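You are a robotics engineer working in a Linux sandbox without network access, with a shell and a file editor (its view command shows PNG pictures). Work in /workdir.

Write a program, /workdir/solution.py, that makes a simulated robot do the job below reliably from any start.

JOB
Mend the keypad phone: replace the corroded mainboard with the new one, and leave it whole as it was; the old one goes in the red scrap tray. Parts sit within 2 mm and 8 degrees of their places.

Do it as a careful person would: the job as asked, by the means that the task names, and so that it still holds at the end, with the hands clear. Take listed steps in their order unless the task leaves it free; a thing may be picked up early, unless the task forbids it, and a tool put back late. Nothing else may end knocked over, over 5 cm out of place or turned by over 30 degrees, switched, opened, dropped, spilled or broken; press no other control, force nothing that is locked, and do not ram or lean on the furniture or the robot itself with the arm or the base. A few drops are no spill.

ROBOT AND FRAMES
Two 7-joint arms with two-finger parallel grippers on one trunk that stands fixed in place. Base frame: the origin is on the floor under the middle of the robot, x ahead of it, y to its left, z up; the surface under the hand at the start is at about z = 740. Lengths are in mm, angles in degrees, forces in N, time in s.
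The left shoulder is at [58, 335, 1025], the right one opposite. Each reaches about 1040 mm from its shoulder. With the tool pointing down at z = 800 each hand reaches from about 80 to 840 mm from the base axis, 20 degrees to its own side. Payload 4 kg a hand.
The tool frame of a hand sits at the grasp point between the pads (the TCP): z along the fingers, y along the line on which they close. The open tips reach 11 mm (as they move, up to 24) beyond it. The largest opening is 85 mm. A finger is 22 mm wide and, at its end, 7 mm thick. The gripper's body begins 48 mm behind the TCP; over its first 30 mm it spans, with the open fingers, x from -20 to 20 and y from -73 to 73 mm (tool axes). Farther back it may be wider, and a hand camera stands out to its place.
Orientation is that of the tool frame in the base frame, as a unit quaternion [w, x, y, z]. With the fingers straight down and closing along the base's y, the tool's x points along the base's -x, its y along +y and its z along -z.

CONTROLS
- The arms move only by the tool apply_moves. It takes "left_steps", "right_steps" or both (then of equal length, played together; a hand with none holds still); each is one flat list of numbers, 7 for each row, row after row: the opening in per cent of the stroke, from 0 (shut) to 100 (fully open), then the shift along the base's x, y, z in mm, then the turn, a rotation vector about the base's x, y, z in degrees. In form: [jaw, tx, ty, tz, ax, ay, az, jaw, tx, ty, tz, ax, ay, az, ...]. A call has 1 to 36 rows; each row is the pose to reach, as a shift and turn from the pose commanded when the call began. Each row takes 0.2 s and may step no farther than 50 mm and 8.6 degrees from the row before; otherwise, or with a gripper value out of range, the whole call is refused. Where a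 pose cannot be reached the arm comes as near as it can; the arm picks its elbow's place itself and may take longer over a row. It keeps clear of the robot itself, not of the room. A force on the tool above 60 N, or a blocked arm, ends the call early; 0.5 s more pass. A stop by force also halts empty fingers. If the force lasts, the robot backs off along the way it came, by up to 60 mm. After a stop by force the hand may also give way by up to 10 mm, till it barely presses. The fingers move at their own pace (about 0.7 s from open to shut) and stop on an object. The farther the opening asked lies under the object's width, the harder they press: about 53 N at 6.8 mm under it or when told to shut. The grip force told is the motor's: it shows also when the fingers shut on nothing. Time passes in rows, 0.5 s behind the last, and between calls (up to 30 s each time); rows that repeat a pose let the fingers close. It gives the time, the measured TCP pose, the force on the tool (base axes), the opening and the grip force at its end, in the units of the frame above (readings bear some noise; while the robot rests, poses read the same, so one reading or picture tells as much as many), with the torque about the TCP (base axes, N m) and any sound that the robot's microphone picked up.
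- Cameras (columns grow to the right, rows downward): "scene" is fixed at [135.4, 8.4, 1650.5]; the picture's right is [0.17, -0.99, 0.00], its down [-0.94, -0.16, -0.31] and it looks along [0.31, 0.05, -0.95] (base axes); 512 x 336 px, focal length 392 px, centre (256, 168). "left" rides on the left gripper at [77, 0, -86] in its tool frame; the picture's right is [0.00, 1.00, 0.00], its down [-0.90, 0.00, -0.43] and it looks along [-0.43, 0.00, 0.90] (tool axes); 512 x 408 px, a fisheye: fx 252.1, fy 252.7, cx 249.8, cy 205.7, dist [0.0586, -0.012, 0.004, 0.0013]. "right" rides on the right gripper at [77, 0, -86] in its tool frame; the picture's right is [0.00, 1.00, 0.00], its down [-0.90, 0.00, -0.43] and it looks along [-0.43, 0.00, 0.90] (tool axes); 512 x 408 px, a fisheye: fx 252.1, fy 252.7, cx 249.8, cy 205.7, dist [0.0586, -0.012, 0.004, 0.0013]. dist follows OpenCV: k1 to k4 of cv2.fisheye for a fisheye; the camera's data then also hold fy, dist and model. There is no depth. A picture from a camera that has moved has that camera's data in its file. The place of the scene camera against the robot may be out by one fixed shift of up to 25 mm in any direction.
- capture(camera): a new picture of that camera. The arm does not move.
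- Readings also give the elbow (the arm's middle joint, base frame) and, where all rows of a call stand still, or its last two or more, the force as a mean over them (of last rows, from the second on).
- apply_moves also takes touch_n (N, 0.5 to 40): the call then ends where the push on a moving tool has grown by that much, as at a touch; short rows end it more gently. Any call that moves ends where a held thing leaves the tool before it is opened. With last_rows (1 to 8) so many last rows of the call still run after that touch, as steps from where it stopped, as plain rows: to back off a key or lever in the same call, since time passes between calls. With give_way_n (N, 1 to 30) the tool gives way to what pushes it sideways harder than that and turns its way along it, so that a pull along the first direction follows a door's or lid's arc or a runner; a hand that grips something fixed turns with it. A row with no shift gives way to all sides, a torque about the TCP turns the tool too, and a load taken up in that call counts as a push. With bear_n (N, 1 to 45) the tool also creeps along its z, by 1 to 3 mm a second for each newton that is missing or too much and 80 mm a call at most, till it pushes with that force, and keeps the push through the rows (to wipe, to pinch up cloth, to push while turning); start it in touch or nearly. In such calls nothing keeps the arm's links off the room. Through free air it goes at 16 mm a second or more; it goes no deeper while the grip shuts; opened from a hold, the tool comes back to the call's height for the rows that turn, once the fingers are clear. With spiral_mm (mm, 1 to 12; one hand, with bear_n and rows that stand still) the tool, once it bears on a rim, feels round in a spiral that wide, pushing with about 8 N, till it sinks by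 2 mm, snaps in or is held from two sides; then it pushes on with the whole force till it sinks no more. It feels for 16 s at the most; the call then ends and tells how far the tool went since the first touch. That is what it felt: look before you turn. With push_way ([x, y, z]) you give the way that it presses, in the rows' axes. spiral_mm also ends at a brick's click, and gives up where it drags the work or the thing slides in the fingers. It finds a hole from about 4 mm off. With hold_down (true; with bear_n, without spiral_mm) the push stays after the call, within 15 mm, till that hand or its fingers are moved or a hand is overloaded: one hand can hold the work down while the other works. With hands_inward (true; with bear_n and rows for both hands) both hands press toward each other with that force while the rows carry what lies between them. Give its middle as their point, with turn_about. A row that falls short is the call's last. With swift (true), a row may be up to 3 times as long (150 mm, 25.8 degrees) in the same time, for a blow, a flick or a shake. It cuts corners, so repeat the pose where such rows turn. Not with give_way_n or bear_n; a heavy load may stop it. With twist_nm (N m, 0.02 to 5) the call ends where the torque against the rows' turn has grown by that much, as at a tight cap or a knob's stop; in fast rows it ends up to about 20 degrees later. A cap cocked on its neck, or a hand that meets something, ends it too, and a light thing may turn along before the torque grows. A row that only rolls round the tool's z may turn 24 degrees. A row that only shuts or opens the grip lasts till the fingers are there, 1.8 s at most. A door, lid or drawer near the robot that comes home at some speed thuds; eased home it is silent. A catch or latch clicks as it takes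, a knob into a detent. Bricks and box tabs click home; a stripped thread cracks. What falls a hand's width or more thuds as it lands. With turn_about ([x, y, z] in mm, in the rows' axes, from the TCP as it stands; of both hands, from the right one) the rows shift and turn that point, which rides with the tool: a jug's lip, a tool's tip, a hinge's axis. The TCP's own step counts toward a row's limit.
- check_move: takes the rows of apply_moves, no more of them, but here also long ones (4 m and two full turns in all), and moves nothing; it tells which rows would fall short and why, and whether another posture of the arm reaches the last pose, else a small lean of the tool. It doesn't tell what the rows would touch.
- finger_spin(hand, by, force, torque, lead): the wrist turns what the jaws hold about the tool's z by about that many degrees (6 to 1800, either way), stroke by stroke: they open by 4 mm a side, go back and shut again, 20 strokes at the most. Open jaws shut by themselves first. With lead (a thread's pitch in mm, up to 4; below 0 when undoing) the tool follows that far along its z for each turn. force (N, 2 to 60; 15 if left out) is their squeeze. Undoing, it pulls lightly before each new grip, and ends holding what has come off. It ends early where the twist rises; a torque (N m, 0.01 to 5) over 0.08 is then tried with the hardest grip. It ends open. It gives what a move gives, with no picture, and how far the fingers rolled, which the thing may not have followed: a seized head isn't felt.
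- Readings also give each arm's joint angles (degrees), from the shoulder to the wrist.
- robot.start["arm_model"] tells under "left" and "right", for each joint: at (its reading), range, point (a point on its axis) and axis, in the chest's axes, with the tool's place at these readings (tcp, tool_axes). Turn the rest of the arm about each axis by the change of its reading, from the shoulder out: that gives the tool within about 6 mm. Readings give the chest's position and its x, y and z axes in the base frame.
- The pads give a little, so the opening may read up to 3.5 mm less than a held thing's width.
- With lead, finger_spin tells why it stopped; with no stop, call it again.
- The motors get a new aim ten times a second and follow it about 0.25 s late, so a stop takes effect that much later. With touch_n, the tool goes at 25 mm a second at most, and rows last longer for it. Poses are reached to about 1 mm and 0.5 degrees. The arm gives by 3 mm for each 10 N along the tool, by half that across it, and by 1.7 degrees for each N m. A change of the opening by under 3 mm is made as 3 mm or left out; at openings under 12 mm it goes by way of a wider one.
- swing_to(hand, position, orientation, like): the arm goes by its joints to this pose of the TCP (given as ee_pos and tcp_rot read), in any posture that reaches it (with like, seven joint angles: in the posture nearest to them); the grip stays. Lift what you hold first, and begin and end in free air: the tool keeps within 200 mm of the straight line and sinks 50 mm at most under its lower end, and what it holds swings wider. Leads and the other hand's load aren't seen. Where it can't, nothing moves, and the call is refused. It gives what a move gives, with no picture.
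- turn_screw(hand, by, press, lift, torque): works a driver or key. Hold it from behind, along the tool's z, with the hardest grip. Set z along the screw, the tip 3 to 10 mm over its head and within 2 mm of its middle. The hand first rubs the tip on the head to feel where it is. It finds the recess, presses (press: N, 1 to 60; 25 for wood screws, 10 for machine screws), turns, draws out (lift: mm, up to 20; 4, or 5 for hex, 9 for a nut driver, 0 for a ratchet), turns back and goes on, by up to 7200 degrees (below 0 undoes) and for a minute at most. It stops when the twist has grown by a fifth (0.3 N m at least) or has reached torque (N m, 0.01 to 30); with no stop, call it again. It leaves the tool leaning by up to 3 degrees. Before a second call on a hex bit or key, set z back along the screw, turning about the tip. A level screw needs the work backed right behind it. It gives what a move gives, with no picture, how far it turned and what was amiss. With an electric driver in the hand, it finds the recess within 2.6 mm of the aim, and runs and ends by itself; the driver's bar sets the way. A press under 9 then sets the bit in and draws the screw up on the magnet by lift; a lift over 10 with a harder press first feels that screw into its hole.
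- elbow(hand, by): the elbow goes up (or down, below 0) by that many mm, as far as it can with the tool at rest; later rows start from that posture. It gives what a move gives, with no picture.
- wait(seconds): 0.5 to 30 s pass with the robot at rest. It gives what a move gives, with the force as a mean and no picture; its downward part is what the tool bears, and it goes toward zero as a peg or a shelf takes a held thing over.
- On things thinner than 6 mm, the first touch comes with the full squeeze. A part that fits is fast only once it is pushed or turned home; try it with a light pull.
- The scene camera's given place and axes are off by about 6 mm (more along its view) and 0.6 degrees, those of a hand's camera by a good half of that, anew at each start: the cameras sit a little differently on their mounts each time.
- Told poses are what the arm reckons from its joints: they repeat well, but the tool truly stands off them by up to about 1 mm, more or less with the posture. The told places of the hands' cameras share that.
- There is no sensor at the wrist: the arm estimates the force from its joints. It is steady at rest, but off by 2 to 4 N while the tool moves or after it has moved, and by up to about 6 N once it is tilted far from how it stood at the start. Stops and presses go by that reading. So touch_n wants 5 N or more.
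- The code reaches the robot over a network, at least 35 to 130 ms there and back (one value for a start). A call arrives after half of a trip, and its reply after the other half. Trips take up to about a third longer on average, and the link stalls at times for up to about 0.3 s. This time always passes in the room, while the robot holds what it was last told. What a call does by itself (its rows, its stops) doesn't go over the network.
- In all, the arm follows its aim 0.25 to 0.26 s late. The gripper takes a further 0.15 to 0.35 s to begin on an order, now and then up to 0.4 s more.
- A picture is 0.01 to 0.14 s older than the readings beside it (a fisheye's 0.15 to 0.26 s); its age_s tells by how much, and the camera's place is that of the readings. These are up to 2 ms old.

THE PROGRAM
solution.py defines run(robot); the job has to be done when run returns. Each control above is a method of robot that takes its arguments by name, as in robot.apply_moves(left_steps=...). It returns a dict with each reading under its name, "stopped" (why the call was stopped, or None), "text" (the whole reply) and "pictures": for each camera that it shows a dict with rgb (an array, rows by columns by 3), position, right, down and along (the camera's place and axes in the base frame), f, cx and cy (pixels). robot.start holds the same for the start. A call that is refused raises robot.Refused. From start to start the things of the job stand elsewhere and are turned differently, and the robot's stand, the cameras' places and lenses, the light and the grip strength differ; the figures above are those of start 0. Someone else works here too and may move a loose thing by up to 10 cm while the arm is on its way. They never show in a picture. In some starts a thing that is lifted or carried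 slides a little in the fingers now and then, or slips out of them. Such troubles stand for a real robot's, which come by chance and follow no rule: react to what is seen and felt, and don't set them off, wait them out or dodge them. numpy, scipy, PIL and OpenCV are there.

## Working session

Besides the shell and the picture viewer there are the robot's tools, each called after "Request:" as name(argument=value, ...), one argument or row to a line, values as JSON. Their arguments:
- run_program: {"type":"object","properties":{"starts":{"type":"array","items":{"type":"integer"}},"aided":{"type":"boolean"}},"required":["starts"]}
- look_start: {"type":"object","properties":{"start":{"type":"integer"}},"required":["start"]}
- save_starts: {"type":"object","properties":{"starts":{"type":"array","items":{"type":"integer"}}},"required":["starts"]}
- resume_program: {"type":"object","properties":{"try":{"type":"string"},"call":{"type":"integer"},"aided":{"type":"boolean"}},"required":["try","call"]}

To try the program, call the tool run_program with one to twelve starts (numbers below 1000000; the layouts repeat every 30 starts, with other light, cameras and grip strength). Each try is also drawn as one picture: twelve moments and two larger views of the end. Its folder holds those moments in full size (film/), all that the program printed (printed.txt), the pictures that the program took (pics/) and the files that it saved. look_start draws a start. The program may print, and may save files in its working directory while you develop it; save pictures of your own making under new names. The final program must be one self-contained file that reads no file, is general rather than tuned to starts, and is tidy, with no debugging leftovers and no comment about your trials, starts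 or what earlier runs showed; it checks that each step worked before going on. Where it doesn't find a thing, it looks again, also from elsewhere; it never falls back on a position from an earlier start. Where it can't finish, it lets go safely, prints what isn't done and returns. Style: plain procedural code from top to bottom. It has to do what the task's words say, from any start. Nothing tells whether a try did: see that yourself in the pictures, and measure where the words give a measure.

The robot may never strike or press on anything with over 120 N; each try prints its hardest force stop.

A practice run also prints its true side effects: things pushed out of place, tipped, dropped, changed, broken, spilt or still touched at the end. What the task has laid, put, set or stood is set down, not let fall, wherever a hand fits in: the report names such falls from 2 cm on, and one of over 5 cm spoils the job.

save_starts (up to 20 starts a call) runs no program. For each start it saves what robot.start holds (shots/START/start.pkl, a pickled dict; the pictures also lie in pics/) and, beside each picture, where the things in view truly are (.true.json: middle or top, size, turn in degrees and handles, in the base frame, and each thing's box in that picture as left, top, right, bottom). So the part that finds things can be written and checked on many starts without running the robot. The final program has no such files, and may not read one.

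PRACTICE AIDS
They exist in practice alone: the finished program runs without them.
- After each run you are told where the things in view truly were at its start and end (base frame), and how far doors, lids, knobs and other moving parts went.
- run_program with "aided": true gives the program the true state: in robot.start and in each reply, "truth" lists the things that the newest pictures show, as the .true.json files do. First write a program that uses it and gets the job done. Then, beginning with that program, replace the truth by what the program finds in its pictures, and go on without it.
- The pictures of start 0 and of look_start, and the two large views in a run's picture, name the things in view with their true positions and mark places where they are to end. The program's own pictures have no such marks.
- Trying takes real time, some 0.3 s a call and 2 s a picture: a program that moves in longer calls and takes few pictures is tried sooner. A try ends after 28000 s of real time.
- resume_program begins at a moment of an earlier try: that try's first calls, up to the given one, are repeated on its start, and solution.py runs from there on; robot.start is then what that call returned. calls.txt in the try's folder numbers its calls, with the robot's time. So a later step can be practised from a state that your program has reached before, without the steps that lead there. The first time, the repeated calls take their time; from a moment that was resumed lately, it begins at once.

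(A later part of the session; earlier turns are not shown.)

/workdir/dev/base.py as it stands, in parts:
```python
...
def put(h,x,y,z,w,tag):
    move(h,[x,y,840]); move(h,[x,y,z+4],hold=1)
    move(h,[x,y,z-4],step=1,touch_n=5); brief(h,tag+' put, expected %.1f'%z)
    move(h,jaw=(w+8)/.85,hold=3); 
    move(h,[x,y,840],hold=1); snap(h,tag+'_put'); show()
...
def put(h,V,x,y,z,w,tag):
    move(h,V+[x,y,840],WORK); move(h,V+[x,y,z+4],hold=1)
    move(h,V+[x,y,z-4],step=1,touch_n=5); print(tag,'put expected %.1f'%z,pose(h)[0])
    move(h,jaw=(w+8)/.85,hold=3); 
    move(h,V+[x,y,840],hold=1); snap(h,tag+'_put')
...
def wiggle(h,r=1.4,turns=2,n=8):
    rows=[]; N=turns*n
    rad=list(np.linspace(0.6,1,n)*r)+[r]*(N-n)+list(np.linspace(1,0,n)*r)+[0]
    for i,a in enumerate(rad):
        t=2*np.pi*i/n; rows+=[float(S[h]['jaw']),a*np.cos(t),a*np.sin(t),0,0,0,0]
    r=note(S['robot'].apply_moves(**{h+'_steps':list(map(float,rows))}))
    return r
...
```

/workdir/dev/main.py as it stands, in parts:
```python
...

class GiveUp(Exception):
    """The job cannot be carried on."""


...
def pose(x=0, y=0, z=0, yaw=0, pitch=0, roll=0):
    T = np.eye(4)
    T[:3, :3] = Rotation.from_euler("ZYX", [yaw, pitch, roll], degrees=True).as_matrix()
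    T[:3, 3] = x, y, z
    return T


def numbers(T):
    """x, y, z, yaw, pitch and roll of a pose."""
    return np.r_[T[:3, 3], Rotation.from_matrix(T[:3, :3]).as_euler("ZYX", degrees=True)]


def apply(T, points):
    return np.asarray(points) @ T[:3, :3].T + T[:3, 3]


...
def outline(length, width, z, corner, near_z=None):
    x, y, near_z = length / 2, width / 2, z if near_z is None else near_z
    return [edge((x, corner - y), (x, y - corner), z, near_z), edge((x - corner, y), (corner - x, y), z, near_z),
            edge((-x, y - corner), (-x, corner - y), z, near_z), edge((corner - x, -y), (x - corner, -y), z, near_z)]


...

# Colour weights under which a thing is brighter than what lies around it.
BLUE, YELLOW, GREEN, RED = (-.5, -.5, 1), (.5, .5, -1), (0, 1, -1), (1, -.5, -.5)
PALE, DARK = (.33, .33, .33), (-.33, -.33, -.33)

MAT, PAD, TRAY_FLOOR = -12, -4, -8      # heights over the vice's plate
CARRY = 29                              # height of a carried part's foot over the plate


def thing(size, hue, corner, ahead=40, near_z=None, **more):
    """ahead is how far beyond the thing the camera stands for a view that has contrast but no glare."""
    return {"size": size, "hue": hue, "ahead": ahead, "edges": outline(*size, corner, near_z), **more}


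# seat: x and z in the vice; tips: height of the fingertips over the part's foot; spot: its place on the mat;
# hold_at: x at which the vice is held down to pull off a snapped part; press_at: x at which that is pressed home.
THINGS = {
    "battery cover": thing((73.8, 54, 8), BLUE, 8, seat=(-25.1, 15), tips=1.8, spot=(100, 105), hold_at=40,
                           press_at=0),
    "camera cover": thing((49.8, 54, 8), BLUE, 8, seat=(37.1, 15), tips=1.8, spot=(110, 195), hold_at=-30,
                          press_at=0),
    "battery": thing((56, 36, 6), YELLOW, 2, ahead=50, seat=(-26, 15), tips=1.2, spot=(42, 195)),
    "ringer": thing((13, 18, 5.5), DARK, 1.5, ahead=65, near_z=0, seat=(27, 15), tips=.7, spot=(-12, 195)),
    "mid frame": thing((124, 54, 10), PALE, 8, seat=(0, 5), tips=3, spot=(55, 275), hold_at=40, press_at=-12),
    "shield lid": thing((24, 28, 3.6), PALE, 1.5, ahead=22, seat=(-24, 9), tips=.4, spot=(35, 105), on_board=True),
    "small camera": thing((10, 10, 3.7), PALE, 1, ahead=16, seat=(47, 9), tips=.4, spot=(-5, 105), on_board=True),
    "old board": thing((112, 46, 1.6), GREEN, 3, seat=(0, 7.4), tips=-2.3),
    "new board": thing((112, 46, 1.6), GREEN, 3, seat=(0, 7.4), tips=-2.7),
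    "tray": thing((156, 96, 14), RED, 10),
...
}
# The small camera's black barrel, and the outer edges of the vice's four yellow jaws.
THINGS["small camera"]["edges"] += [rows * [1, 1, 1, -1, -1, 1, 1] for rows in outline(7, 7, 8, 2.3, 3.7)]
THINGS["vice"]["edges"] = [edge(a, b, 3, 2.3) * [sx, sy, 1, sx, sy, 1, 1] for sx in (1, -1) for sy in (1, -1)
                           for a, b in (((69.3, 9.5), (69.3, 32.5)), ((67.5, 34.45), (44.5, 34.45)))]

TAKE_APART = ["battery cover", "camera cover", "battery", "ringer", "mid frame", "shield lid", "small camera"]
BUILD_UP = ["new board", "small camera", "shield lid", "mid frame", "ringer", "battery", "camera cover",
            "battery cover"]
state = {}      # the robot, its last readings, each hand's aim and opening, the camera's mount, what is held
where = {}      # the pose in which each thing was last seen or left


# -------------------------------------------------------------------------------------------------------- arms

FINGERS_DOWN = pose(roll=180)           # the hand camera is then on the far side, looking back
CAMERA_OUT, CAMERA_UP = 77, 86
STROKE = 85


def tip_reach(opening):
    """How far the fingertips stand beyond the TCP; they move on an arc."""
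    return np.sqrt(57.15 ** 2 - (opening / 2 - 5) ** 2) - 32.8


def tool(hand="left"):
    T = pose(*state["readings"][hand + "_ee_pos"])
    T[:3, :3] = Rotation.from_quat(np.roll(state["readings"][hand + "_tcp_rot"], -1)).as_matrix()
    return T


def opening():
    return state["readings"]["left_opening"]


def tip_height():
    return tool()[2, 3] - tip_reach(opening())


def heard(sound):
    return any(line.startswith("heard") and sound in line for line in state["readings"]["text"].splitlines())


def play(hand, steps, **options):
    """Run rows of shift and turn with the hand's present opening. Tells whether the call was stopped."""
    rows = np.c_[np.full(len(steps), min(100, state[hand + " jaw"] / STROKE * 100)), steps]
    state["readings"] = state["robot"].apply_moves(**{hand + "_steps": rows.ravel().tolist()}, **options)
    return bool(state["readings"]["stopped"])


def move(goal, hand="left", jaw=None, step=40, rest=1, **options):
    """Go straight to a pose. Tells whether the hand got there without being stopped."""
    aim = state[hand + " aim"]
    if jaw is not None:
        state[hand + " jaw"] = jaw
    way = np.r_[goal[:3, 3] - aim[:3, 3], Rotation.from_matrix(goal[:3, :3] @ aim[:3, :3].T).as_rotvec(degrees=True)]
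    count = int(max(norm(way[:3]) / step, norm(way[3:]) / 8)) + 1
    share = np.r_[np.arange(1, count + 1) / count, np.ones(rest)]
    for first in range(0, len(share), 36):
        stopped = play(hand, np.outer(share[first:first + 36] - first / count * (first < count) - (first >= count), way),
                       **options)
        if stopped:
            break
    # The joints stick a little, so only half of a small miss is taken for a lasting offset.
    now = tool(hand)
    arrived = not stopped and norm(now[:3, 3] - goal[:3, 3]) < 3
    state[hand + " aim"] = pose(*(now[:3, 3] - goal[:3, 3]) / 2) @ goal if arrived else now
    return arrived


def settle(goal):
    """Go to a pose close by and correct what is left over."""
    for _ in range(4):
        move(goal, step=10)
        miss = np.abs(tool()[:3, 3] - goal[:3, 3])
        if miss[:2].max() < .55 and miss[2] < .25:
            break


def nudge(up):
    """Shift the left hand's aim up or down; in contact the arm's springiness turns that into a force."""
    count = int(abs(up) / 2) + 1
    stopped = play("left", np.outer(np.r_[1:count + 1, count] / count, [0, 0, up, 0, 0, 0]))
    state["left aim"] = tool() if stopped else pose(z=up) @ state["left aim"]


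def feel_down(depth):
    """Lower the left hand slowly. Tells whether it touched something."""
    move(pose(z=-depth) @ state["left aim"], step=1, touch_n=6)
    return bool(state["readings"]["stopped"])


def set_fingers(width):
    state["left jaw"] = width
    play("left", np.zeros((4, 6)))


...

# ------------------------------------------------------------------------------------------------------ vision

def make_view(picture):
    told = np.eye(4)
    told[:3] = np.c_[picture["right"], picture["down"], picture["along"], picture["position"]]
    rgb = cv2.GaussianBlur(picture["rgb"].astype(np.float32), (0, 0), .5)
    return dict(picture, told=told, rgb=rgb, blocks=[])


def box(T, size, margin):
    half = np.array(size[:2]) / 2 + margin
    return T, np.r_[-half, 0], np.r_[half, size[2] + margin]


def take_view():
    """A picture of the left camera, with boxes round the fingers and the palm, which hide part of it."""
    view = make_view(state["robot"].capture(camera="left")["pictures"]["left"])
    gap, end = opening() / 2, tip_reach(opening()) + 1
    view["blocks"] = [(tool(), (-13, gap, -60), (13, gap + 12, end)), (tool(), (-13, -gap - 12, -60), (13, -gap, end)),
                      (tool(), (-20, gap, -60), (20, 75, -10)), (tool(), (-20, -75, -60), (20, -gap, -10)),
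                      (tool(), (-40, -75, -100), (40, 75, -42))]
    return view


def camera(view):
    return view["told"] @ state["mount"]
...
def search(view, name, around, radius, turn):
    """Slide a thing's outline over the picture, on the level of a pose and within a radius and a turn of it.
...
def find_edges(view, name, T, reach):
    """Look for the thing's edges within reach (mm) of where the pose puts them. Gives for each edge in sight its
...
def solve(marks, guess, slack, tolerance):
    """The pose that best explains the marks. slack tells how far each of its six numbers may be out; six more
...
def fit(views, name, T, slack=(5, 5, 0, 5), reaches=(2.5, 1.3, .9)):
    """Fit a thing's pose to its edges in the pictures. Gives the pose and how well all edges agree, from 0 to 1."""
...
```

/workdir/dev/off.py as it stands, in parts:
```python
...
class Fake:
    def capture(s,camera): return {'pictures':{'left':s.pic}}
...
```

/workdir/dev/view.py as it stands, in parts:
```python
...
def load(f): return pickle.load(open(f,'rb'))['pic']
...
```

View /tmp/o.png

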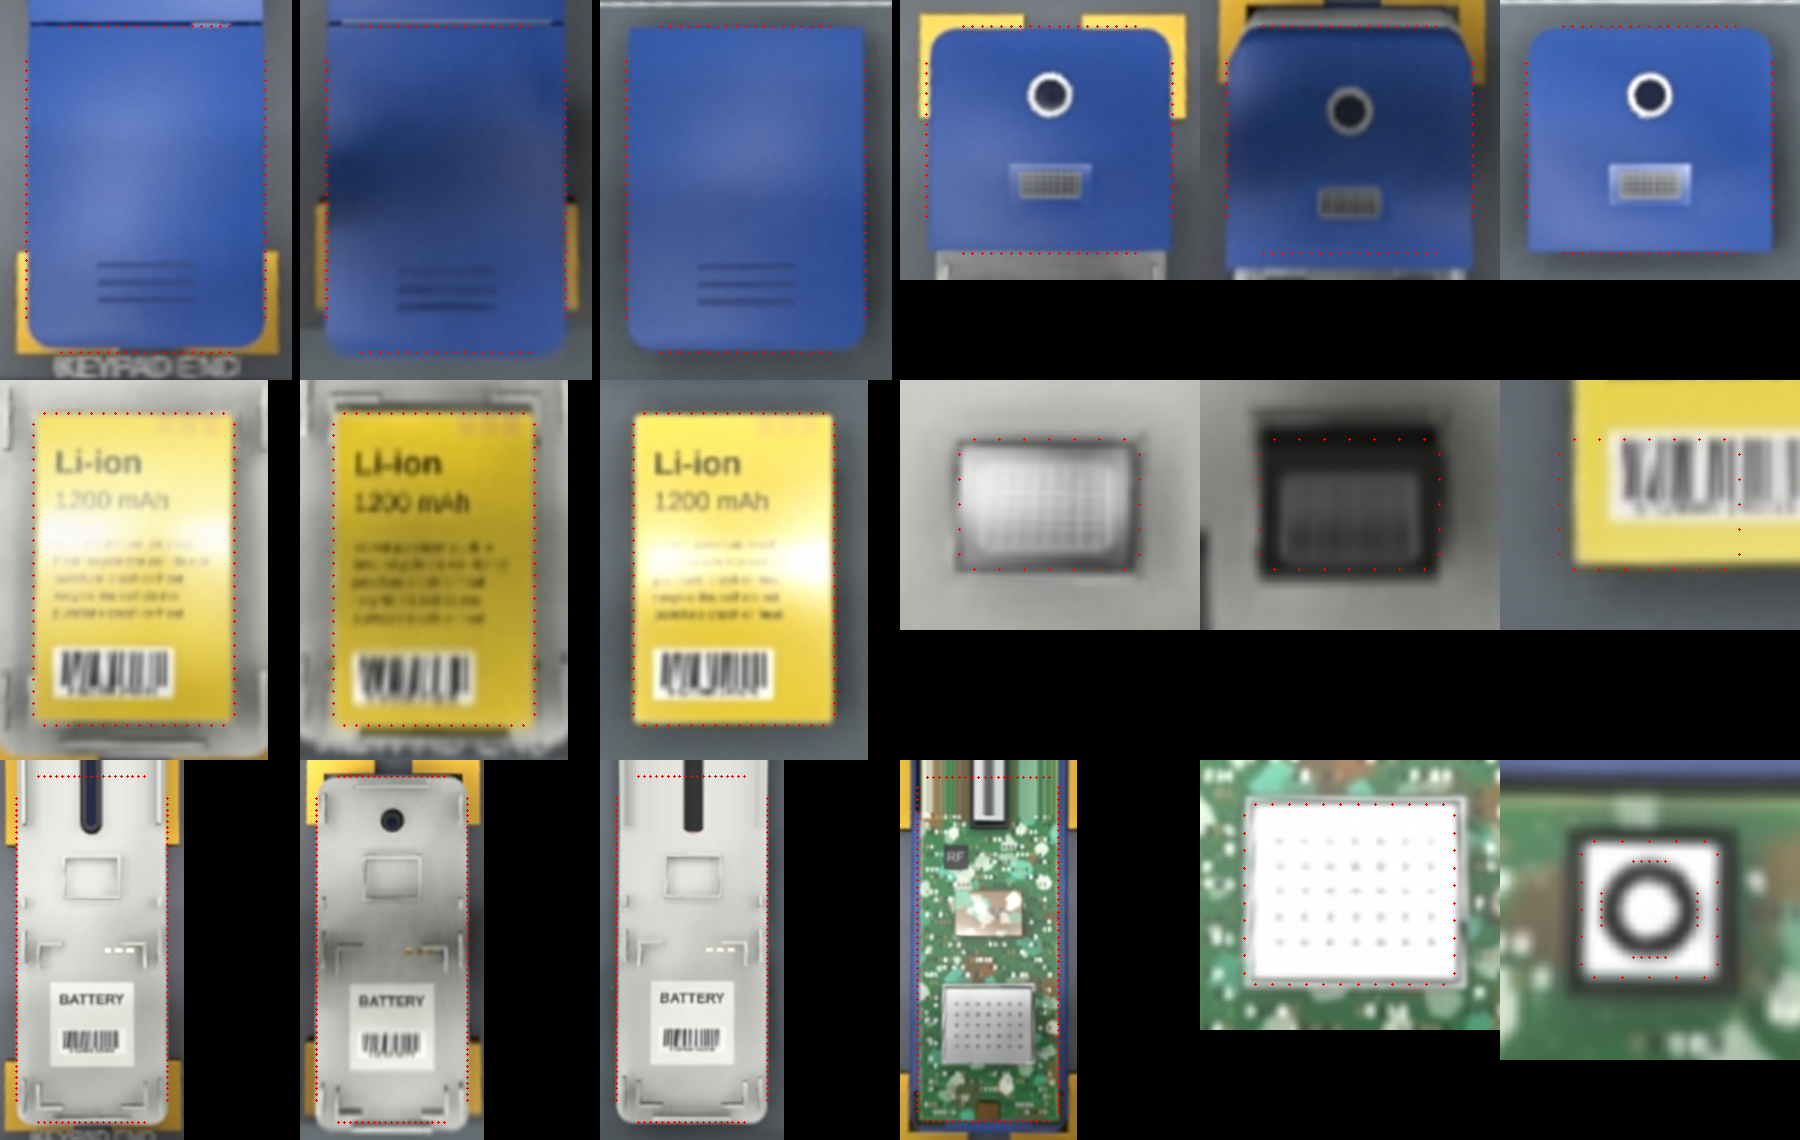

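```bash
cd /workdir && cat runs/021_start4/printed.txt | cut -c1-220 | head -70; grep -h " F \[" runs/019_start7/printed.txt | head -12 | cut -c1-200; python3 - <<'E'
import json
S=set()
for s in range(30):
    t={x['name']:x for x in json.load(open(f'shots/{s}/pics/000_scene.true.json'))['things']}
    V=t['phone vice']['centre']
    S.add(tuple((n,round(t[n]['centre'][0]-V[0]),round(t[n]['centre'][1]-V[1]),t[n]['centre'][2],t[n]['yaw']) for n in ('phone vice','new mainboard','scrap tray','grey work board')))
print(S)
E
```

```text
door [-0.1 -0.1  0.8] 54.0 40.9
hold [-3.0, -5.9, 15.0] [ 0.5 -0.3 -1.3] left [-0.5, -0.7, -0.7] [415.0, -283.0, 1246.1]
pull -0.5/2 -0.4/8 -0.6/11 5.0/0['heard: pop'] 
   (0, 0) [-0.1 -0.2  1.1] []
   (1.2, 0) [1.6 0.3 6.6] []
   (-1.2, 0) [-0.6  0.3  0.9] []
   (0, 1.2) [-0.4  0.7  0.8] []
   (2, 0) [ 0.9 -0.3  7.4] []
wiggled [0.8 0.4 6.5] []
push 6.0/3 6.0/5 5.8/7 1.4/-0 1.2/2 1.1/5 1.1/7 1.1/10 1.0/12 1.0/14 0.9/17 0.6/21 -0.4/23['heard: snap'] 
after [ 0.2  0.1 -0.3] [2.9, 2.0, 0.2]
hold [-3.5, -11.9, 13.2] [ 0.9 -1.3 -0.9] left [1.7, 2.0, -3.9] [411.8, -281.8, 1250.0]
pull -0.8/3 -0.7/6 -0.7/10 5.3/-4['heard: pop'] 
  put -0.2999999999999545
cap [-0.8  0.6  0.4] 54.0 41.3
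hold [-3.5, -8.5, 13.2] [-0.9  1.6 -0.7] left [0.6, 1.7, -2.6] [316.9, -85.1, 1250.0]
pull -0.5/1 -0.5/4 -0.4/10 5.1/-1['heard: pop'] 
   (0, 0) [0.2 0.6 1.1] []
   (1.2, 0) [0.4 0.1 1.1] []
   (-1.2, 0) [-0.1  0.   1. ] []
   (0, 1.2) [-0.2  0.5  1.1] []
   (2, 0) [0.7 0.3 1.1] []
wiggled [ 1.1 -0.1  1. ] []
push 0.9/2 0.9/4 0.8/8 0.7/10 -0.2/12['heard: snap'] 
after [ 0.4  0.3 -0.1] [-1.2, -0.1, -0.1]
hold [-4.6, -8.3, 13.4] [-0.3  0.  -0.9] left [-1.0, 1.4, -3.1] [320.9, -91.1, 1252.0]
pull -0.6/3 -0.6/6 -0.6/8 -0.6/11 -0.5/13 7.6/-2['heard: pop'] 
  put -0.20000000000004547
bat [0.5 1.1 0.3] 35.9 17.6
pull 0.3/2 1.1/2 3.1/1 
   (0, 0) [0.5 0.  0.1] []
   (1.2, 0) [1.2 0.1 2. ] []
   (-1.2, 0) [-0.5 -0.3  1.1] []
  put 0.5
ringer [-0.6  1.1  0.4] 18.1 17.5
pull 0.5/4 1.9/1 3.3/2 
   (0, 0) [0.1 0.3 0. ] []
   (1.2, 0) [0.6 0.  1.1] []
   (-1.2, 0) [-0.6 -0.2  0.9] []
  put 0.10000000000002274
frame [0.3 1.4 0.2] 54.0 41.1
hold [-3.8, -9.4, 12.9] [ 1.1 -0.4 -0.9] left [0.5, 2.2, 0.6] [359.0, -122.8, 1235.8]
pull -0.5/4 -0.5/6 -0.5/8 -0.5/11 -0.5/13 -0.4/14 8.7/3['heard: pop'] 
   (0, 0) [ 0.5 -0.3  4.1] []
   (1.2, 0) [-0.1  0.4  1.3] []
   (-1.2, 0) [-0.5  0.1  3.1] []
   (0, 1.2) [0.1 0.7 2.8] []
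   (2, 0) [2.2 0.3 3.5] []
wiggled [0.5 0.5 1.8] []
push 1.2/1 1.1/2 1.1/4 1.0/9 1.0/11 0.9/14 0.9/16 0.8/18 0.0/20['heard: snap'] 
after [0.1 0.2 0.1] [-0.2, -1.1, 0.3]
hold [-4.4, -10.5, 13.5] [-0.4 -0.6 -1. ] left [0.1, 1.7, -2.9] [360.7, -129.0, 1239.0]
pull -0.4/2 -0.4/5 -0.4/8 -0.4/13 0.0/15 8.1/-3['heard: pop'] 
  put -0.20000000000004547
(0, 0) n 3 from [ 0.1 -0.2] at [-0.3 -0.3 -0.1] F [1.1 0.1 1.8] T [-0.05, -0.16] []
(0.5, 0) n 7 from [ 1.3 -0.1] at [ 1.  -0.6  1. ] F [-0.9 -0.8  0.3] T [0.36, -0.24] []
(1, 0) n 7 from [1.6 0.4] at [1.4 0.4 1. ] F [0.6 1.2 2.3] T [0.2, 0.14] []
(1.5, 0) n 7 from [1.9 0. ] at [ 2.2 -0.2  1. ] F [ 1.3 -0.1  0.5] T [0.39, -0.31] []
(2, 0) n 6 from [ 2.2 -0.2] at [ 2.5 -0.1  1. ] F [-0.5  0.1  2.4] T [0.31, -0.22] []
(-0.5, 0) n 7 from [-0.5 -0.3] at [-0.7 -0.1  0.2] F [-0.1  1.3  0.7] T [0.06, -0.05] []
(-1, 0) n 7 from [-0.2 -0.6] at [-0.7 -0.3 -0.1] F [1.3 0.9 0.4] T [0.31, -0.09] []
(-1.5, 0) n 7 from [-2.1 -0.2] at [-0.8 -0.6  0.2] F [-0.2  0.9  0.8] T [0.01, -0.19] []
(0, 0.5) n 6 from [0.  0.4] at [-0.1  0.4 -0.1] F [-0.9  1.1 -0.9] T [0.05, 0.07] []
(0, 1) n 7 from [-0.6  0.8] at [-0.1  0.1 -0.1] F [0.7 0.7 2.7] T [0.11, -0.01] []
(0, 1.5) n 7 from [0.2 1.8] at [0.1 1.8 0.8] F [-1.9 -0.4  1.4] T [0.1, -0.19] []
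(0, -0.5) n 7 from [-0.4 -0.5] at [-0.8 -0.2 -0.2] F [0.8 1.5 1.3] T [-0.08, -0.01] []
{(('phone vice', 0, 0, 754.0, -90.0), ('new mainboard', 55, -115, 756.0, -90.0), ('scrap tray', -45, -235, 755.0, -90.0), ('grey work board', 0, 0, 747.0, -90.0))}
```

```bash
cd /workdir && python3 - <<'E'
s=open('dev/main.py').read()

s=s.replace('''class GiveUp(Exception):
    """The job cannot be carried on."""
''','''class Mishap(Exception):
    """A step went wrong; it is begun again with a fresh look."""


class GiveUp(Exception):
    """The job cannot be carried on."""
''')

i=s.index('# Colour weights'); j=s.index('# The small camera\'s black barrel')
s=s[:i]+'''# Colour weights under which a thing is brighter than what lies around it.
BLUE, YELLOW, GREEN, RED = (-.5, -.5, 1), (.5, .5, -1), (-.5, 1, -.5), (1, -.5, -.5)
PALE, DARK = (0, .3, .7), (-.33, -.33, -.33)

MAT, TRAY_FLOOR, PAD = -12, -8, -4      # heights over the vice's plate
CARRY = 29                              # height of a carried part's foot over the plate


def thing(size, hue, corner, ahead=40, near_z=None, **more):
    """ahead is how far beyond the thing the camera stands for a view that has contrast but no glare."""
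    return {"size": size, "hue": hue, "ahead": ahead, "edges": outline(*size, corner, near_z), **more}


# seat: what a part sits in, with its x and z there; tips: height of the fingertips over its foot in a grip;
# spot: where it waits on the mat; hold_at: x at which the vice is held down to pull off a part that snaps in;
# press_at: x and z of the point at which such a part is pressed home.
THINGS = {
    "battery cover": thing((73.8, 54, 8), BLUE, 8, ahead=20, seat=("mid frame", -25.4, 10), tips=1.8,
                           spot=(100, 105), hold_at=40, press_at=(0, 8)),
    "camera cover": thing((49.8, 54, 8), BLUE, 8, ahead=8, seat=("mid frame", 37.1, 10), tips=1.8,
                          spot=(110, 195), hold_at=-30, press_at=(0, 8)),
    "battery": thing((56, 36, 6), YELLOW, 2, ahead=50, seat=("mid frame", -26, 10), tips=1.2, spot=(42, 195)),
    "ringer": thing((13, 18, 5.5), DARK, 1.5, ahead=65, near_z=0, seat=("mid frame", 27, 10), tips=.7,
                    spot=(-12, 195)),
    "mid frame": thing((124, 54, 10), PALE, 8, seat=("vice", 0, 5), tips=3, spot=(55, 275), hold_at=40,
                       press_at=(-12, 10)),
    "shield lid": thing((24, 28, 3.6), PALE, 1.5, ahead=22, seat=("new board", -24, 1.6), tips=.4, spot=(35, 105)),
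    "small camera": thing((10, 10, 3.7), PALE, 1, ahead=16, seat=("new board", 47, 1.6), tips=.4, spot=(-5, 105)),
    "old board": thing((112, 46, 1.6), GREEN, 3, seat=("vice", 0, 7.4), tips=-2.3),
    "new board": thing((112, 46, 1.6), GREEN, 3, seat=("vice", 0, 7.4), tips=-2.7),
    "tray": thing((156, 96, 18), RED, 10, ahead=50),
    "phone": thing((123.6, 54, 23.2), BLUE, 8, near_z=np.nan),
    "vice": thing((138.6, 68.9, 3), YELLOW, 0, ahead=35),
}
'''+s[j:]

s=s.replace('''where = {}      # the pose in which each thing was last seen or left
''','''where = {}      # the pose in which each thing was last seen or left
spots = {}      # where each part is laid down while it is out of the phone


def level(T):
    """The height of a pose over the vice's plate."""
    return T[2, 3] - where["vice"][2, 3]


def on_vice(name):
    return level(where[name]) > -1


def seat_pose(name):
    parent, x, z = THINGS[name]["seat"]
    return where[parent] @ pose(x, 0, z)


def lies_at(name, goal, distance, turn):
    miss = numbers(inv(goal) @ where[name])
    return norm(miss[:3]) < distance and abs(miss[3]) < turn
''')

i=s.index('def play(hand'); j=s.index('def settle(goal)')
s=s[:i]+'''def play(hand, steps, **options):
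    """Run rows of shift and turn with the hand's present opening. Tells whether the call was stopped."""
    rows = np.c_[np.full(len(steps), min(100, state[hand + " jaw"] / STROKE * 100)), steps]
    state["readings"] = state["robot"].apply_moves(**{hand + "_steps": rows.ravel().tolist()}, **options)
    if state["held"] and not gripping(state["held"]):
        name, state["held"], state["left aim"] = state["held"], None, tool()
        where[name] = tool() @ inv(state["grip"])
        where[name][2, 3] = where["vice"][2, 3] + MAT
        raise Mishap("it slipped out of the fingers")
    return bool(state["readings"]["stopped"])


def move(goal, hand="left", jaw=None, step=40, rest=1, **options):
    """Go straight to a pose. Tells whether the hand got there without being stopped."""
    aim = state[hand + " aim"]
    if jaw is not None:
        state[hand + " jaw"] = jaw
    way = np.r_[goal[:3, 3] - aim[:3, 3], Rotation.from_matrix(goal[:3, :3] @ aim[:3, :3].T).as_rotvec(degrees=True)]
    count = int(max(norm(way[:3]) / step, norm(way[3:]) / 8)) + 1
    share = np.r_[np.arange(1, count + 1) / count, np.ones(rest)]
    for first in range(0, len(share), 36):
        stopped = play(hand, np.outer(share[first:first + 36] - min(first / count, 1), way), **options)
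        if stopped:
            break
    # The joints stick a little, so only half of a small miss is taken for a lasting offset.
    now = tool(hand)
    arrived = not stopped and norm(now[:3, 3] - goal[:3, 3]) < 3
    state[hand + " aim"] = pose(*(now[:3, 3] - goal[:3, 3]) / 2) @ goal if arrived else now
    return arrived


'''+s[j:]

s=s.replace('''def heard(sound):''','''def gripping(name):
    return state["readings"]["left_grip_force"] > 4 and abs(opening() - THINGS[name]["size"][1]) < 2.5


def heard(sound):''')

i=s.index('def set_fingers'); j=s.index('# ------------------------------------------------------------------------------------------------------ vision')
s=s[:i]+'''def wiggle(radius):
    """Circle outward and back, so that a part which bears on the rim of its seat drops in."""
    radii = radius * np.r_[np.linspace(.6, 1, 8), np.ones(8), np.linspace(1, 0, 8), 0]
    angles = np.arange(len(radii)) * np.pi / 4
    play("left", np.c_[radii * np.cos(angles), radii * np.sin(angles), np.zeros((len(radii), 4))])


def set_fingers(width):
    state["left jaw"] = width
    play("left", np.zeros((4, 6)))


def clear_height(width):
    """The height of the TCP at which the fingers, and what they hold, pass over everything on the mat."""
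    return where["vice"][2, 3] + CARRY + (state["grip"][2, 3] if state["held"] else 8 + tip_reach(width))


def rise():
    short = clear_height(opening()) - state["left aim"][2, 3]
    if short > 2:
        move(pose(z=short) @ state["left aim"], step=8, rest=0)


def travel(goal, jaw=None):
    """Go up, across and down to a pose and come to rest there. Tells whether the hand got there."""
    rise()
    if goal[1, 3] < where["vice"][1, 3] - 40:
        station_right("away")
    above = pose(z=max(0, clear_height(state["left jaw"] if jaw is None else jaw) - goal[2, 3])) @ goal
    arrived = move(above, jaw=jaw, step=25 if state["held"] else 45, rest=2)
    if arrived and above[2, 3] > goal[2, 3]:
        arrived = move(goal, step=4, rest=2, touch_n=8)
    return arrived


def holding_pose(x):
    """The right hand leaning away from the left, a corner of its shut fingertips on the vice's plate."""
    return where["vice"] @ pose(x, -46, yaw=105 if x > 0 else 90, pitch=-55, roll=180) @ pose(11, 0, -tip_reach(0))


def station_right(station):
    """Swing the right hand to where it is "ready" to hold the vice, or "away" from the left hand's work."""
    if station == state["station"]:
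        return
    if station == "ready":
        goal, posture = pose(0, -130, 110) @ holding_pose(10), [5, 40, 0, 105, -60, 68, 143]
    else:
        goal, posture = pose(*where["vice"][:3, 3] + [20, -430, 240], pitch=180), [0, 15, 0, 98, 0, 68, 172]
    turn = np.roll(Rotation.from_matrix(goal[:3, :3]).as_quat(), 1)
    state["readings"] = state["robot"].swing_to(hand="right", position=goal[:3, 3].tolist(),
                                                orientation=turn.tolist(), like=posture)
    state["right aim"], state["station"] = tool("right"), station


def hold_vice(x):
    goal = holding_pose(x)
    move(pose(0, -35, 25) @ goal, "right", jaw=0)
    move(pose(z=3) @ goal, "right", step=15)
    play("right", np.zeros((8, 6)), bear_n=15, push_way=[0, .1, -1], hold_down=True)
    state["right aim"] = tool("right")


def let_vice_go():
    move(pose(0, -10, 20) @ tool("right"), "right", step=10)
    move(pose(0, -110, 110) @ holding_pose(10), "right")


'''+s[j:]

s=s.replace('''                      (tool(), (-40, -75, -100), (40, 75, -42))]
    return view
''','''                      (tool(), (-40, -75, -100), (40, 75, -42))]
    if state["held"]:
        view["blocks"].append(box(tool() @ inv(state["grip"]), THINGS[state["held"]]["size"], 3))
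    return view
''')

s+='''

# ------------------------------------------------------------------------------------------------ finding things

def survey():
    """Find the phone, the new board and the tray roughly, in the scene camera's picture."""
    view = make_view(state["robot"].capture(camera="scene")["pictures"]["scene"])
    for name, model, height in (("vice", "phone", 0), ("new board", "new board", PAD), ("tray", "tray", MAT)):
        where[name] = search(view, model, pose(430, 0, PLATE + height), 330, 20)[0][1]


def calibrate():
    """Measure the vice and the left camera's true place on the hand together, from views all round the phone.
    This also turns the hand to its working posture. The plate's height is then taken by touch."""
    way = 1 if state["readings"]["left_joint angles"][6] > 0 else -1
    views = []
    for x, z, yaw in ((0, 132, 180), (0, 132, -90 * way), (0, 132, 0), (-55, 200, 0), (-30, 77, 0)):
        move(where["vice"] @ pose(x, 0, z, yaw) @ FINGERS_DOWN, jaw=STROKE, rest=2)
        views.append(take_view())
    marks = []
    for view in views:
        T = search(view, "phone", where["vice"], 60, 20)[0][1]
        T, quality = fit([view], "phone", T, (5, 5, 10, 3), (4, 2, 1))
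        if quality > .5:
            marks += find_edges(view, "phone", T, 1.5)
    if len(marks) < 9:
        raise GiveUp("the phone was not found")
    T[2, 3] = where["vice"][2, 3]
    T = solve(marks, T, (10, 10, 0, 3, 0, 0, 5, 5, 8, 1, 1, 1), 5)
    slack = (5, 5, 0, 2, 0, 0, 3, 3, 3, .5, .5, .5)
    where["vice"], quality = fit(views, "vice", T, slack)
    if quality < .5:
        raise GiveUp("the vice was not found")
    if not travel(where["vice"] @ pose(z=8 + tip_reach(78)) @ FINGERS_DOWN, 78) or not feel_down(16):
        raise GiveUp("the vice's plate was not felt")
    where["vice"][2, 3] = tip_height()
    where["vice"], _ = fit(views, "vice", where["vice"], slack)


def view_from(name, T, higher=0):
    """Take a picture of the place T from where the thing shows best."""
    model = THINGS[name]
    x, y, z = T[:3, 3] + [model["ahead"] - CAMERA_OUT, 0, model["size"][2] + 135 - CAMERA_UP + higher]
    jaw = None if state["held"] else STROKE
    travel(pose(x, y, max(z, clear_height(STROKE))) @ FINGERS_DOWN, jaw)
    return take_view()


def note(name, T):
    """Keep a thing's new pose; what rides on the vice goes along with it."""
    if name == "vice":
        shift = T @ inv(where["vice"])
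        where.update({other: shift @ where[other] for other in where if on_vice(other)})
    where[name] = T


def look(name, around):
    """Look closely at one place. Tells whether the thing is there."""
    view = view_from(name, around)
    score, T = search(view, name, around, 6 if level(around) > 1 else 15, 15)[0]
    T, quality = fit([view], name, T)
    if score > .45 and quality > .45:
        note(name, T)
        return True
    return False


def covers(name, T):
    """Whether a place lies within the outline of a thing."""
    return (np.abs(apply(inv(where[name]), T[:3, 3]))[:2] < np.array(THINGS[name]["size"][:2]) / 2).all()


def locate(name):
    """Measure a thing where it is expected; if it is not there, search the surroundings from several places."""
    if name != "vice" and on_vice(name):
        locate("vice")
    if look(name, where[name]):
        return
    print(f"The {name} is not where it was; searching.")
    heights = {"vice": [0], "tray": [MAT]}.get(name, [MAT, PAD, 0, 9, 15, 23])
    for x, y in ((0, 0), (0, 80), (0, -80), (-70, 0), (60, 0), (0, 160), (0, -160)):
        place = pose(x, y) @ where[name]
        place[0, 3] = min(place[0, 3], where["vice"][0, 3] + 130)
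        view = view_from(name, place, 0 if state["held"] else 90)
        found = []
        for height in heights:
            found += search(view, name, pose(z=height - level(place)) @ place, 120, 45)
        found = [(score, T) for score, T in found if (level(T) > -1) == (name == "vice" or covers("vice", T))]
        for score, T in sorted(found, key=lambda candidate: -candidate[0])[:3]:
            if score > .45 and look(name, T):
                return
    raise GiveUp(f"the {name} was not found")


# ----------------------------------------------------------------------------------------------- handling parts

def open_width(name):
    return THINGS[name]["size"][1] + (5 if name == "old board" else 7.5)


def pick(name):
    """Grip a part across its width and lift it; a part that is snapped in is pulled off with the vice held down."""
    part, T = THINGS[name], where[name]
    width, snapped = part["size"][1], name in state["snapped"]
    goal = T @ pose(z=part["tips"] + tip_reach(width)) @ FINGERS_DOWN
    if snapped:
        station_right("ready")
    if on_vice(name):
        travel(pose(z=clear_height(open_width(name)) - goal[2, 3]) @ goal, open_width(name))
        seen, quality = fit([take_view()], "vice", where["vice"])
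        if quality < .2 or not lies_at("vice", seen, 3, 3):
            raise Mishap("the vice has moved")
        if not move(pose(z=1.5) @ goal, step=3, touch_n=7):
            raise Mishap("something is in the fingers' way")
    else:
        if not travel(pose(z=4) @ goal, open_width(name)) or not feel_down(level(T) - MAT + 10):
            raise Mishap("the fingers did not come down beside it")
        # Where the fingers stand on the mat, that touch gives a truer height than the arm's own reckoning.
        error = tip_height() - where["vice"][2, 3] - MAT
        if abs(error) < 1.5:
            T, goal = pose(z=error) @ T, pose(z=error) @ goal
        goal[2, 3] = max(goal[2, 3], tip_height() + tip_reach(width) + .4)
    settle(goal)
    set_fingers(width - (8 if "press_at" in part else 4))
    if not gripping(name):
        set_fingers(open_width(name))
        raise Mishap("the fingers did not get hold of it")
    # The fingers centre the part and square it up, but along its length it stays as it was seen.
    x, _, z = apply(inv(T), tool()[:3, 3])
    state["held"], state["grip"] = name, pose(x, 0, z) @ FINGERS_DOWN
    if snapped:
        pull_off(name)
    rise()


def pull_off(name):
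    start = tool()[2, 3]
    try:
        hold_vice(THINGS[name]["hold_at"])
        for _ in range(12):
            nudge(1.5)
            if heard("pop") or tool()[2, 3] > start + 3:
                state["snapped"].remove(name)
                state["left aim"] = tool()
                return
        move(tool(), step=5)
        release()
        raise Mishap("it did not come off")
    finally:
        let_vice_go()


def release():
    name, state["held"] = state["held"], None
    where[name] = tool() @ inv(state["grip"])
    set_fingers(open_width(name))
    rise()


def lay_down(place):
    """Set the held part down by touch at a place on the mat, on a pad or in the tray."""
    name, goal = state["held"], place @ state["grip"]
    if travel(pose(z=max(PAD - level(place), 0) + 4) @ goal):
        feel_down(level(tool() @ inv(state["grip"])) - MAT + 4)
    release()
    height = min((MAT, TRAY_FLOOR, PAD, level(place)), key=lambda height: abs(height - level(where[name])))
    where[name] = pose(z=height - level(place)) @ place


def insert(name):
    """Lower the held part into its seat and let go. If it does not sink in, it is taken back to its spot."""
    locate("vice")
    goal = seat_pose(name) @ state["grip"]
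    proud = 1.1 if "press_at" in THINGS[name] else 0
    if travel(pose(z=9) @ goal):
        settle(pose(z=9) @ goal)
        for radius in (1.4, 1.4, 2.2, 2.2):
            feel_down(tool()[2, 3] - goal[2, 3] + 3)
            nudge(-1.2)
            wiggle(radius)
            if abs(tool()[2, 3] - goal[2, 3] - proud) < .7:
                release()
                where[name] = seat_pose(name)
                return
    lay_down(spots[name])
    raise Mishap("it did not go into its seat")


def press_home(name):
    """Press a seated part with the shut fingertips until it snaps in. Tells whether it did."""
    x, z = THINGS[name]["press_at"]
    goal = where[name] @ pose(x, 0, z + tip_reach(0)) @ FINGERS_DOWN
    if travel(pose(z=6) @ goal, 0) and feel_down(9) and tool()[2, 3] < goal[2, 3] + 3:
        for _ in range(9):
            if heard("snap"):
                state["snapped"].add(name)
                break
            nudge(-2)
    rise()
    return name in state["snapped"]


# ----------------------------------------------------------------------------------------------------- the job

def is_parked(name):
    return norm((where[name] - spots[name])[:2, 3]) < 10


def park(name):
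    lay_down(spots[name])


def is_scrapped(name):
    if on_vice(name):
        return False
    locate("tray")
    corners = apply(inv(where["tray"]) @ where[name], [(x, y, 0) for x in (-56, 56) for y in (-23, 23)])
    return (np.abs(corners[:, :2]) < (74, 44)).all()


def scrap(name):
    locate("tray")
    lay_down(where["tray"] @ pose(z=TRAY_FLOOR - MAT))


def is_fitted(name):
    return lies_at(name, seat_pose(name), 1.8, 6) and ("press_at" not in THINGS[name] or press_home(name))


def handle(name, put, is_done):
    """Look at a part, and pick it up and put it, until it is seen to be where it belongs."""
    for _ in range(7):
        try:
            locate(name)
            if is_done(name):
                return
            pick(name)
            put(name)
        except Mishap as mishap:
            print(f"The {name}: {mishap}.")
    raise GiveUp(f"the {name} could not be brought to its place")


def prepare():
    """Find the bench's things, and work out where the phone's parts sit and where they will wait."""
    survey()
    station_right("ready")
    calibrate()
    for name, height in (("new board", PAD), ("tray", MAT)):
        where[name][2, 3] = where["vice"][2, 3] + height
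    for name in ["old board", *TAKE_APART[::-1]]:
        parent, x, z = THINGS[name]["seat"]
        where[name] = where[parent.replace("new", "old")] @ pose(x, 0, z)
    spots.update({name: where["vice"] @ pose(*THINGS[name]["spot"], MAT) for name in TAKE_APART})
    spots["old board"] = where["old board"]
    state["snapped"] = {name for name in TAKE_APART if "press_at" in THINGS[name]}


def run(robot):
    state.update(robot=robot, readings=robot.start, held=None, station=None, mount=np.eye(4))
    for hand in ("left", "right"):
        state[hand + " aim"], state[hand + " jaw"] = tool(hand), robot.start[hand + "_opening"]
    steps = [(f"take out the {name}", name, park, is_parked) for name in TAKE_APART]
    steps += [("put the old board in the scrap tray", "old board", scrap, is_scrapped)]
    steps += [(f"fit the {name}", name, insert, is_fitted) for name in BUILD_UP]
    try:
        prepare()
        while steps:
            handle(*steps[0][1:])
            steps.pop(0)
        print("The phone has its new board and is whole again; the old board lies in the scrap tray.")
    except (GiveUp, robot.Refused) as reason:
        print(f"Stopped: {reason}. Not done: {', '.join(step[0] for step in steps)}.")
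        if state["held"]:
            lay_down(spots[state["held"]])
    move(pose(z=150) @ state["left aim"])
'''
s=s.replace('''MAT, TRAY_FLOOR, PAD = -12''','''PLATE = 758                             # height of the vice's plate, until it has been felt
MAT, TRAY_FLOOR, PAD = -12''')
s=s.replace('''    if on_vice(name):
        travel(pose(z=clear_height(open''','''    spots.setdefault(name, T)
    if on_vice(name):
        travel(pose(z=clear_height(open''')
open('dev/main.py','w').write(s)
E
cat > /tmp/f.py <<'E'
import sys,time,json; sys.path.insert(0,'dev')
from off import *
for s in range(30):
    st=pickle.load(open(f'shots/{s}/start.pkl','rb')); v=make_view(st['pictures']['scene'])
    t={x['name']:x for x in json.load(open(f'shots/{s}/pics/000_scene.true.json'))['things']}
    out=''; t0=time.time()
    for n,tn,h in (('phone','phone vice',0),('new board','new mainboard',PAD),('tray','scrap tray',MAT)):
        c=search(v,n,pose(430,0,PLATE+h),330,20); x=numbers(c[0][1])
        out+='%s %s d %s yaw %.0f | '%(n,np.array([a[0] for a in c]),(x[:2]-t[tn]['centre'][:2]).round(),x[3])
    print(s,out,'%.1f'%(time.time()-t0),flush=True)
E
python3 /tmp/f.py
```

```text
0 phone [0.98 0.3  0.29] d [29. -5.] yaw 0 | new board [0.87 0.3  0.29] d [29. -5.] yaw 0 | tray [0.99 0.22 0.21] d [28. -4.] yaw 0 |  3.7
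1 phone [0.94 0.26 0.25] d [8. 9.] yaw 0 | new board [0.83 0.25 0.2 ] d [5. 8.] yaw 0 | tray [0.99 0.27 0.23] d [ 7. 11.] yaw 0 |  1.2
2 phone [0.95 0.24 0.23] d [8. 8.] yaw 0 | new board [0.88 0.27 0.24] d [ 6. 11.] yaw 0 | tray [0.85 0.24 0.23] d [ 3. 12.] yaw 0 |  2.4
3 phone [0.94 0.31 0.3 ] d [  0. -26.] yaw 0 | new board [0.86 0.29 0.24] d [ -2. -25.] yaw 0 | tray [0.99 0.24 0.22] d [  1. -23.] yaw 0 |  2.4
4 phone [0.95 0.36 0.34] d [-28. -22.] yaw 0 | new board [0.86 0.3  0.28] d [-29. -21.] yaw 0 | tray [0.99 0.28 0.27] d [-30. -23.] yaw 0 |  1.8
5 phone [0.94 0.5  0.5 ] d [ -4. -19.] yaw 0 | new board [0.9 0.5 0.5] d [ -5. -19.] yaw 0 | tray [0.99 0.5  0.5 ] d [ -2. -15.] yaw 0 |  4.1
6 phone [0.97 0.38 0.35] d [ -7. -15.] yaw 0 | new board [0.88 0.26 0.24] d [ -9. -14.] yaw 0 | tray [0.99 0.28 0.26] d [ -9. -11.] yaw 0 |  3.8
7 phone [0.94 0.36 0.29] d [ 0. -9.] yaw 0 | new board [0.88 0.29 0.23] d [-1. -8.] yaw 0 | tray [0.99 0.27 0.21] d [-0. -6.] yaw 0 |  2.3
8 phone [0.96 0.5  0.5 ] d [ 1. 21.] yaw 0 | new board [0.91 0.5  0.5 ] d [-1. 21.] yaw 0 | tray [0.99 0.5  0.49] d [ 2. 23.] yaw 0 |  4.2
9 phone [0.96 0.26 0.25] d [-4. -9.] yaw 0 | new board [0.89 0.26 0.23] d [-5. -9.] yaw 0 | tray [0.99 0.24 0.2 ] d [-3. -5.] yaw 0 |  2.8
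10 phone [0.98 0.39 0.29] d [-5. 17.] yaw 0 | new board [0.87 0.28 0.25] d [-8. 17.] yaw 0 | tray [0.99 0.25 0.25] d [-8. 17.] yaw 0 |  2.7
11 phone [0.98 0.5  0.5 ] d [  4. -17.] yaw 0 | new board [0.89 0.5  0.5 ] d [  5. -21.] yaw 0 | tray [0.98 0.5  0.5 ] d [  5. -21.] yaw 0 |  4.4
12 phone [0.92 0.5  0.41] d [-12.  -2.] yaw 0 | new board [0.82 0.5  0.44] d [-11.  -3.] yaw 0 | tray [0.99 0.47 0.28] d [-11.  -3.] yaw 0 |  2.5
13 phone [0.97 0.5  0.5 ] d [ 2. 19.] yaw 0 | new board [0.89 0.5  0.5 ] d [ 0. 18.] yaw 0 | tray [0.84 0.5  0.5 ] d [ 0. 21.] yaw 0 |  4.4
14 phone [0.95 0.5  0.5 ] d [ 3. -9.] yaw 0 | new board [0.85 0.5  0.5 ] d [ 4. -6.] yaw 0 | tray [0.99 0.5  0.28] d [ 5. -6.] yaw 0 |  2.2
15 phone [0.96 0.5  0.45] d [  6. -19.] yaw 0 | new board [0.5  0.46 0.3 ] d [-384. -379.] yaw 0 | tray [0.59 0.39 0.31] d [  3. -21.] yaw -3 |  2.8
16 phone [0.97 0.5  0.5 ] d [  1. -18.] yaw 0 | new board [0.84 0.5  0.5 ] d [  1. -17.] yaw 0 | tray [0.98 0.5  0.5 ] d [  1. -17.] yaw 0 |  4.8
17 phone [0.97 0.5  0.5 ] d [-1. -6.] yaw 0 | new board [0.83 0.5  0.5 ] d [-3. -6.] yaw 0 | tray [0.99 0.5  0.5 ] d [-1. -6.] yaw 0 |  3.4
18 phone [0.96 0.27 0.25] d [15.  1.] yaw 0 | new board [0.89 0.32 0.28] d [14.  3.] yaw 0 | tray [0.99 0.27 0.21] d [16.  5.] yaw 0 |  1.7
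19 phone [0.97 0.5  0.5 ] d [ 4. 10.] yaw 0 | new board [0.89 0.5  0.5 ] d [ 5. 10.] yaw 0 | tray [0.81 0.5  0.4 ] d [ 8. 10.] yaw 0 |  2.2
20 phone [0.98 0.4  0.38] d [-6. 24.] yaw 0 | new board [0.91 0.5  0.42] d [-7. 27.] yaw 0 | tray [0.99 0.4  0.35] d [-5. 27.] yaw 0 |  2.7
21 phone [0.97 0.32 0.31] d [ 8. 20.] yaw 0 | new board [0.86 0.27 0.24] d [ 8. 21.] yaw 0 | tray [0.99 0.28 0.27] d [ 9. 20.] yaw 0 |  2.1
22 phone [0.95 0.5  0.5 ] d [ 14. -11.] yaw 0 | new board [0.87 0.5  0.5 ] d [13. -8.] yaw 0 | tray [0.98 0.5  0.5 ] d [15. -7.] yaw 0 |  2.3
23 phone [0.98 0.35 0.32] d [10. -7.] yaw 0 | new board [0.92 0.28 0.26] d [ 8. -7.] yaw 0 | tray [0.99 0.25 0.24] d [11. -4.] yaw 0 |  2.7
24 phone [0.97 0.5  0.5 ] d [-2. 20.] yaw 0 | new board [0.9 0.5 0.5] d [-3. 19.] yaw 0 | tray [0.99 0.5  0.5 ] d [-2. 21.] yaw 0 |  4.8
25 phone [0.97 0.5  0.5 ] d [-13.   6.] yaw 0 | new board [0.84 0.5  0.5 ] d [-15.   5.] yaw 0 | tray [0.94 0.5  0.5 ] d [-15.   4.] yaw 0 |  4.8
26 phone [0.96 0.5  0.5 ] d [ 3. 16.] yaw 0 | new board [0.5 0.5 0.5] d [-434. -379.] yaw 0 | tray [0.5  0.39 0.29] d [-333. -258.] yaw 0 |  2.0
27 phone [0.98 0.5  0.5 ] d [16.  4.] yaw 0 | new board [0.9 0.5 0.5] d [15.  3.] yaw 0 | tray [0.98 0.5  0.46] d [15.  3.] yaw 0 |  2.5
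28 phone [0.98 0.31 0.3 ] d [ 4. -8.] yaw 0 | new board [0.9  0.29 0.27] d [ 2. -5.] yaw 0 | tray [0.98 0.28 0.25] d [ 4. -6.] yaw 0 |  3.4
29 phone [0.95 0.35 0.34] d [12.  2.] yaw 0 | new board [0.86 0.28 0.22] d [9. 4.] yaw 0 | tray [0.99 0.26 0.19] d [10.  5.] yaw 0 |  3.2
```

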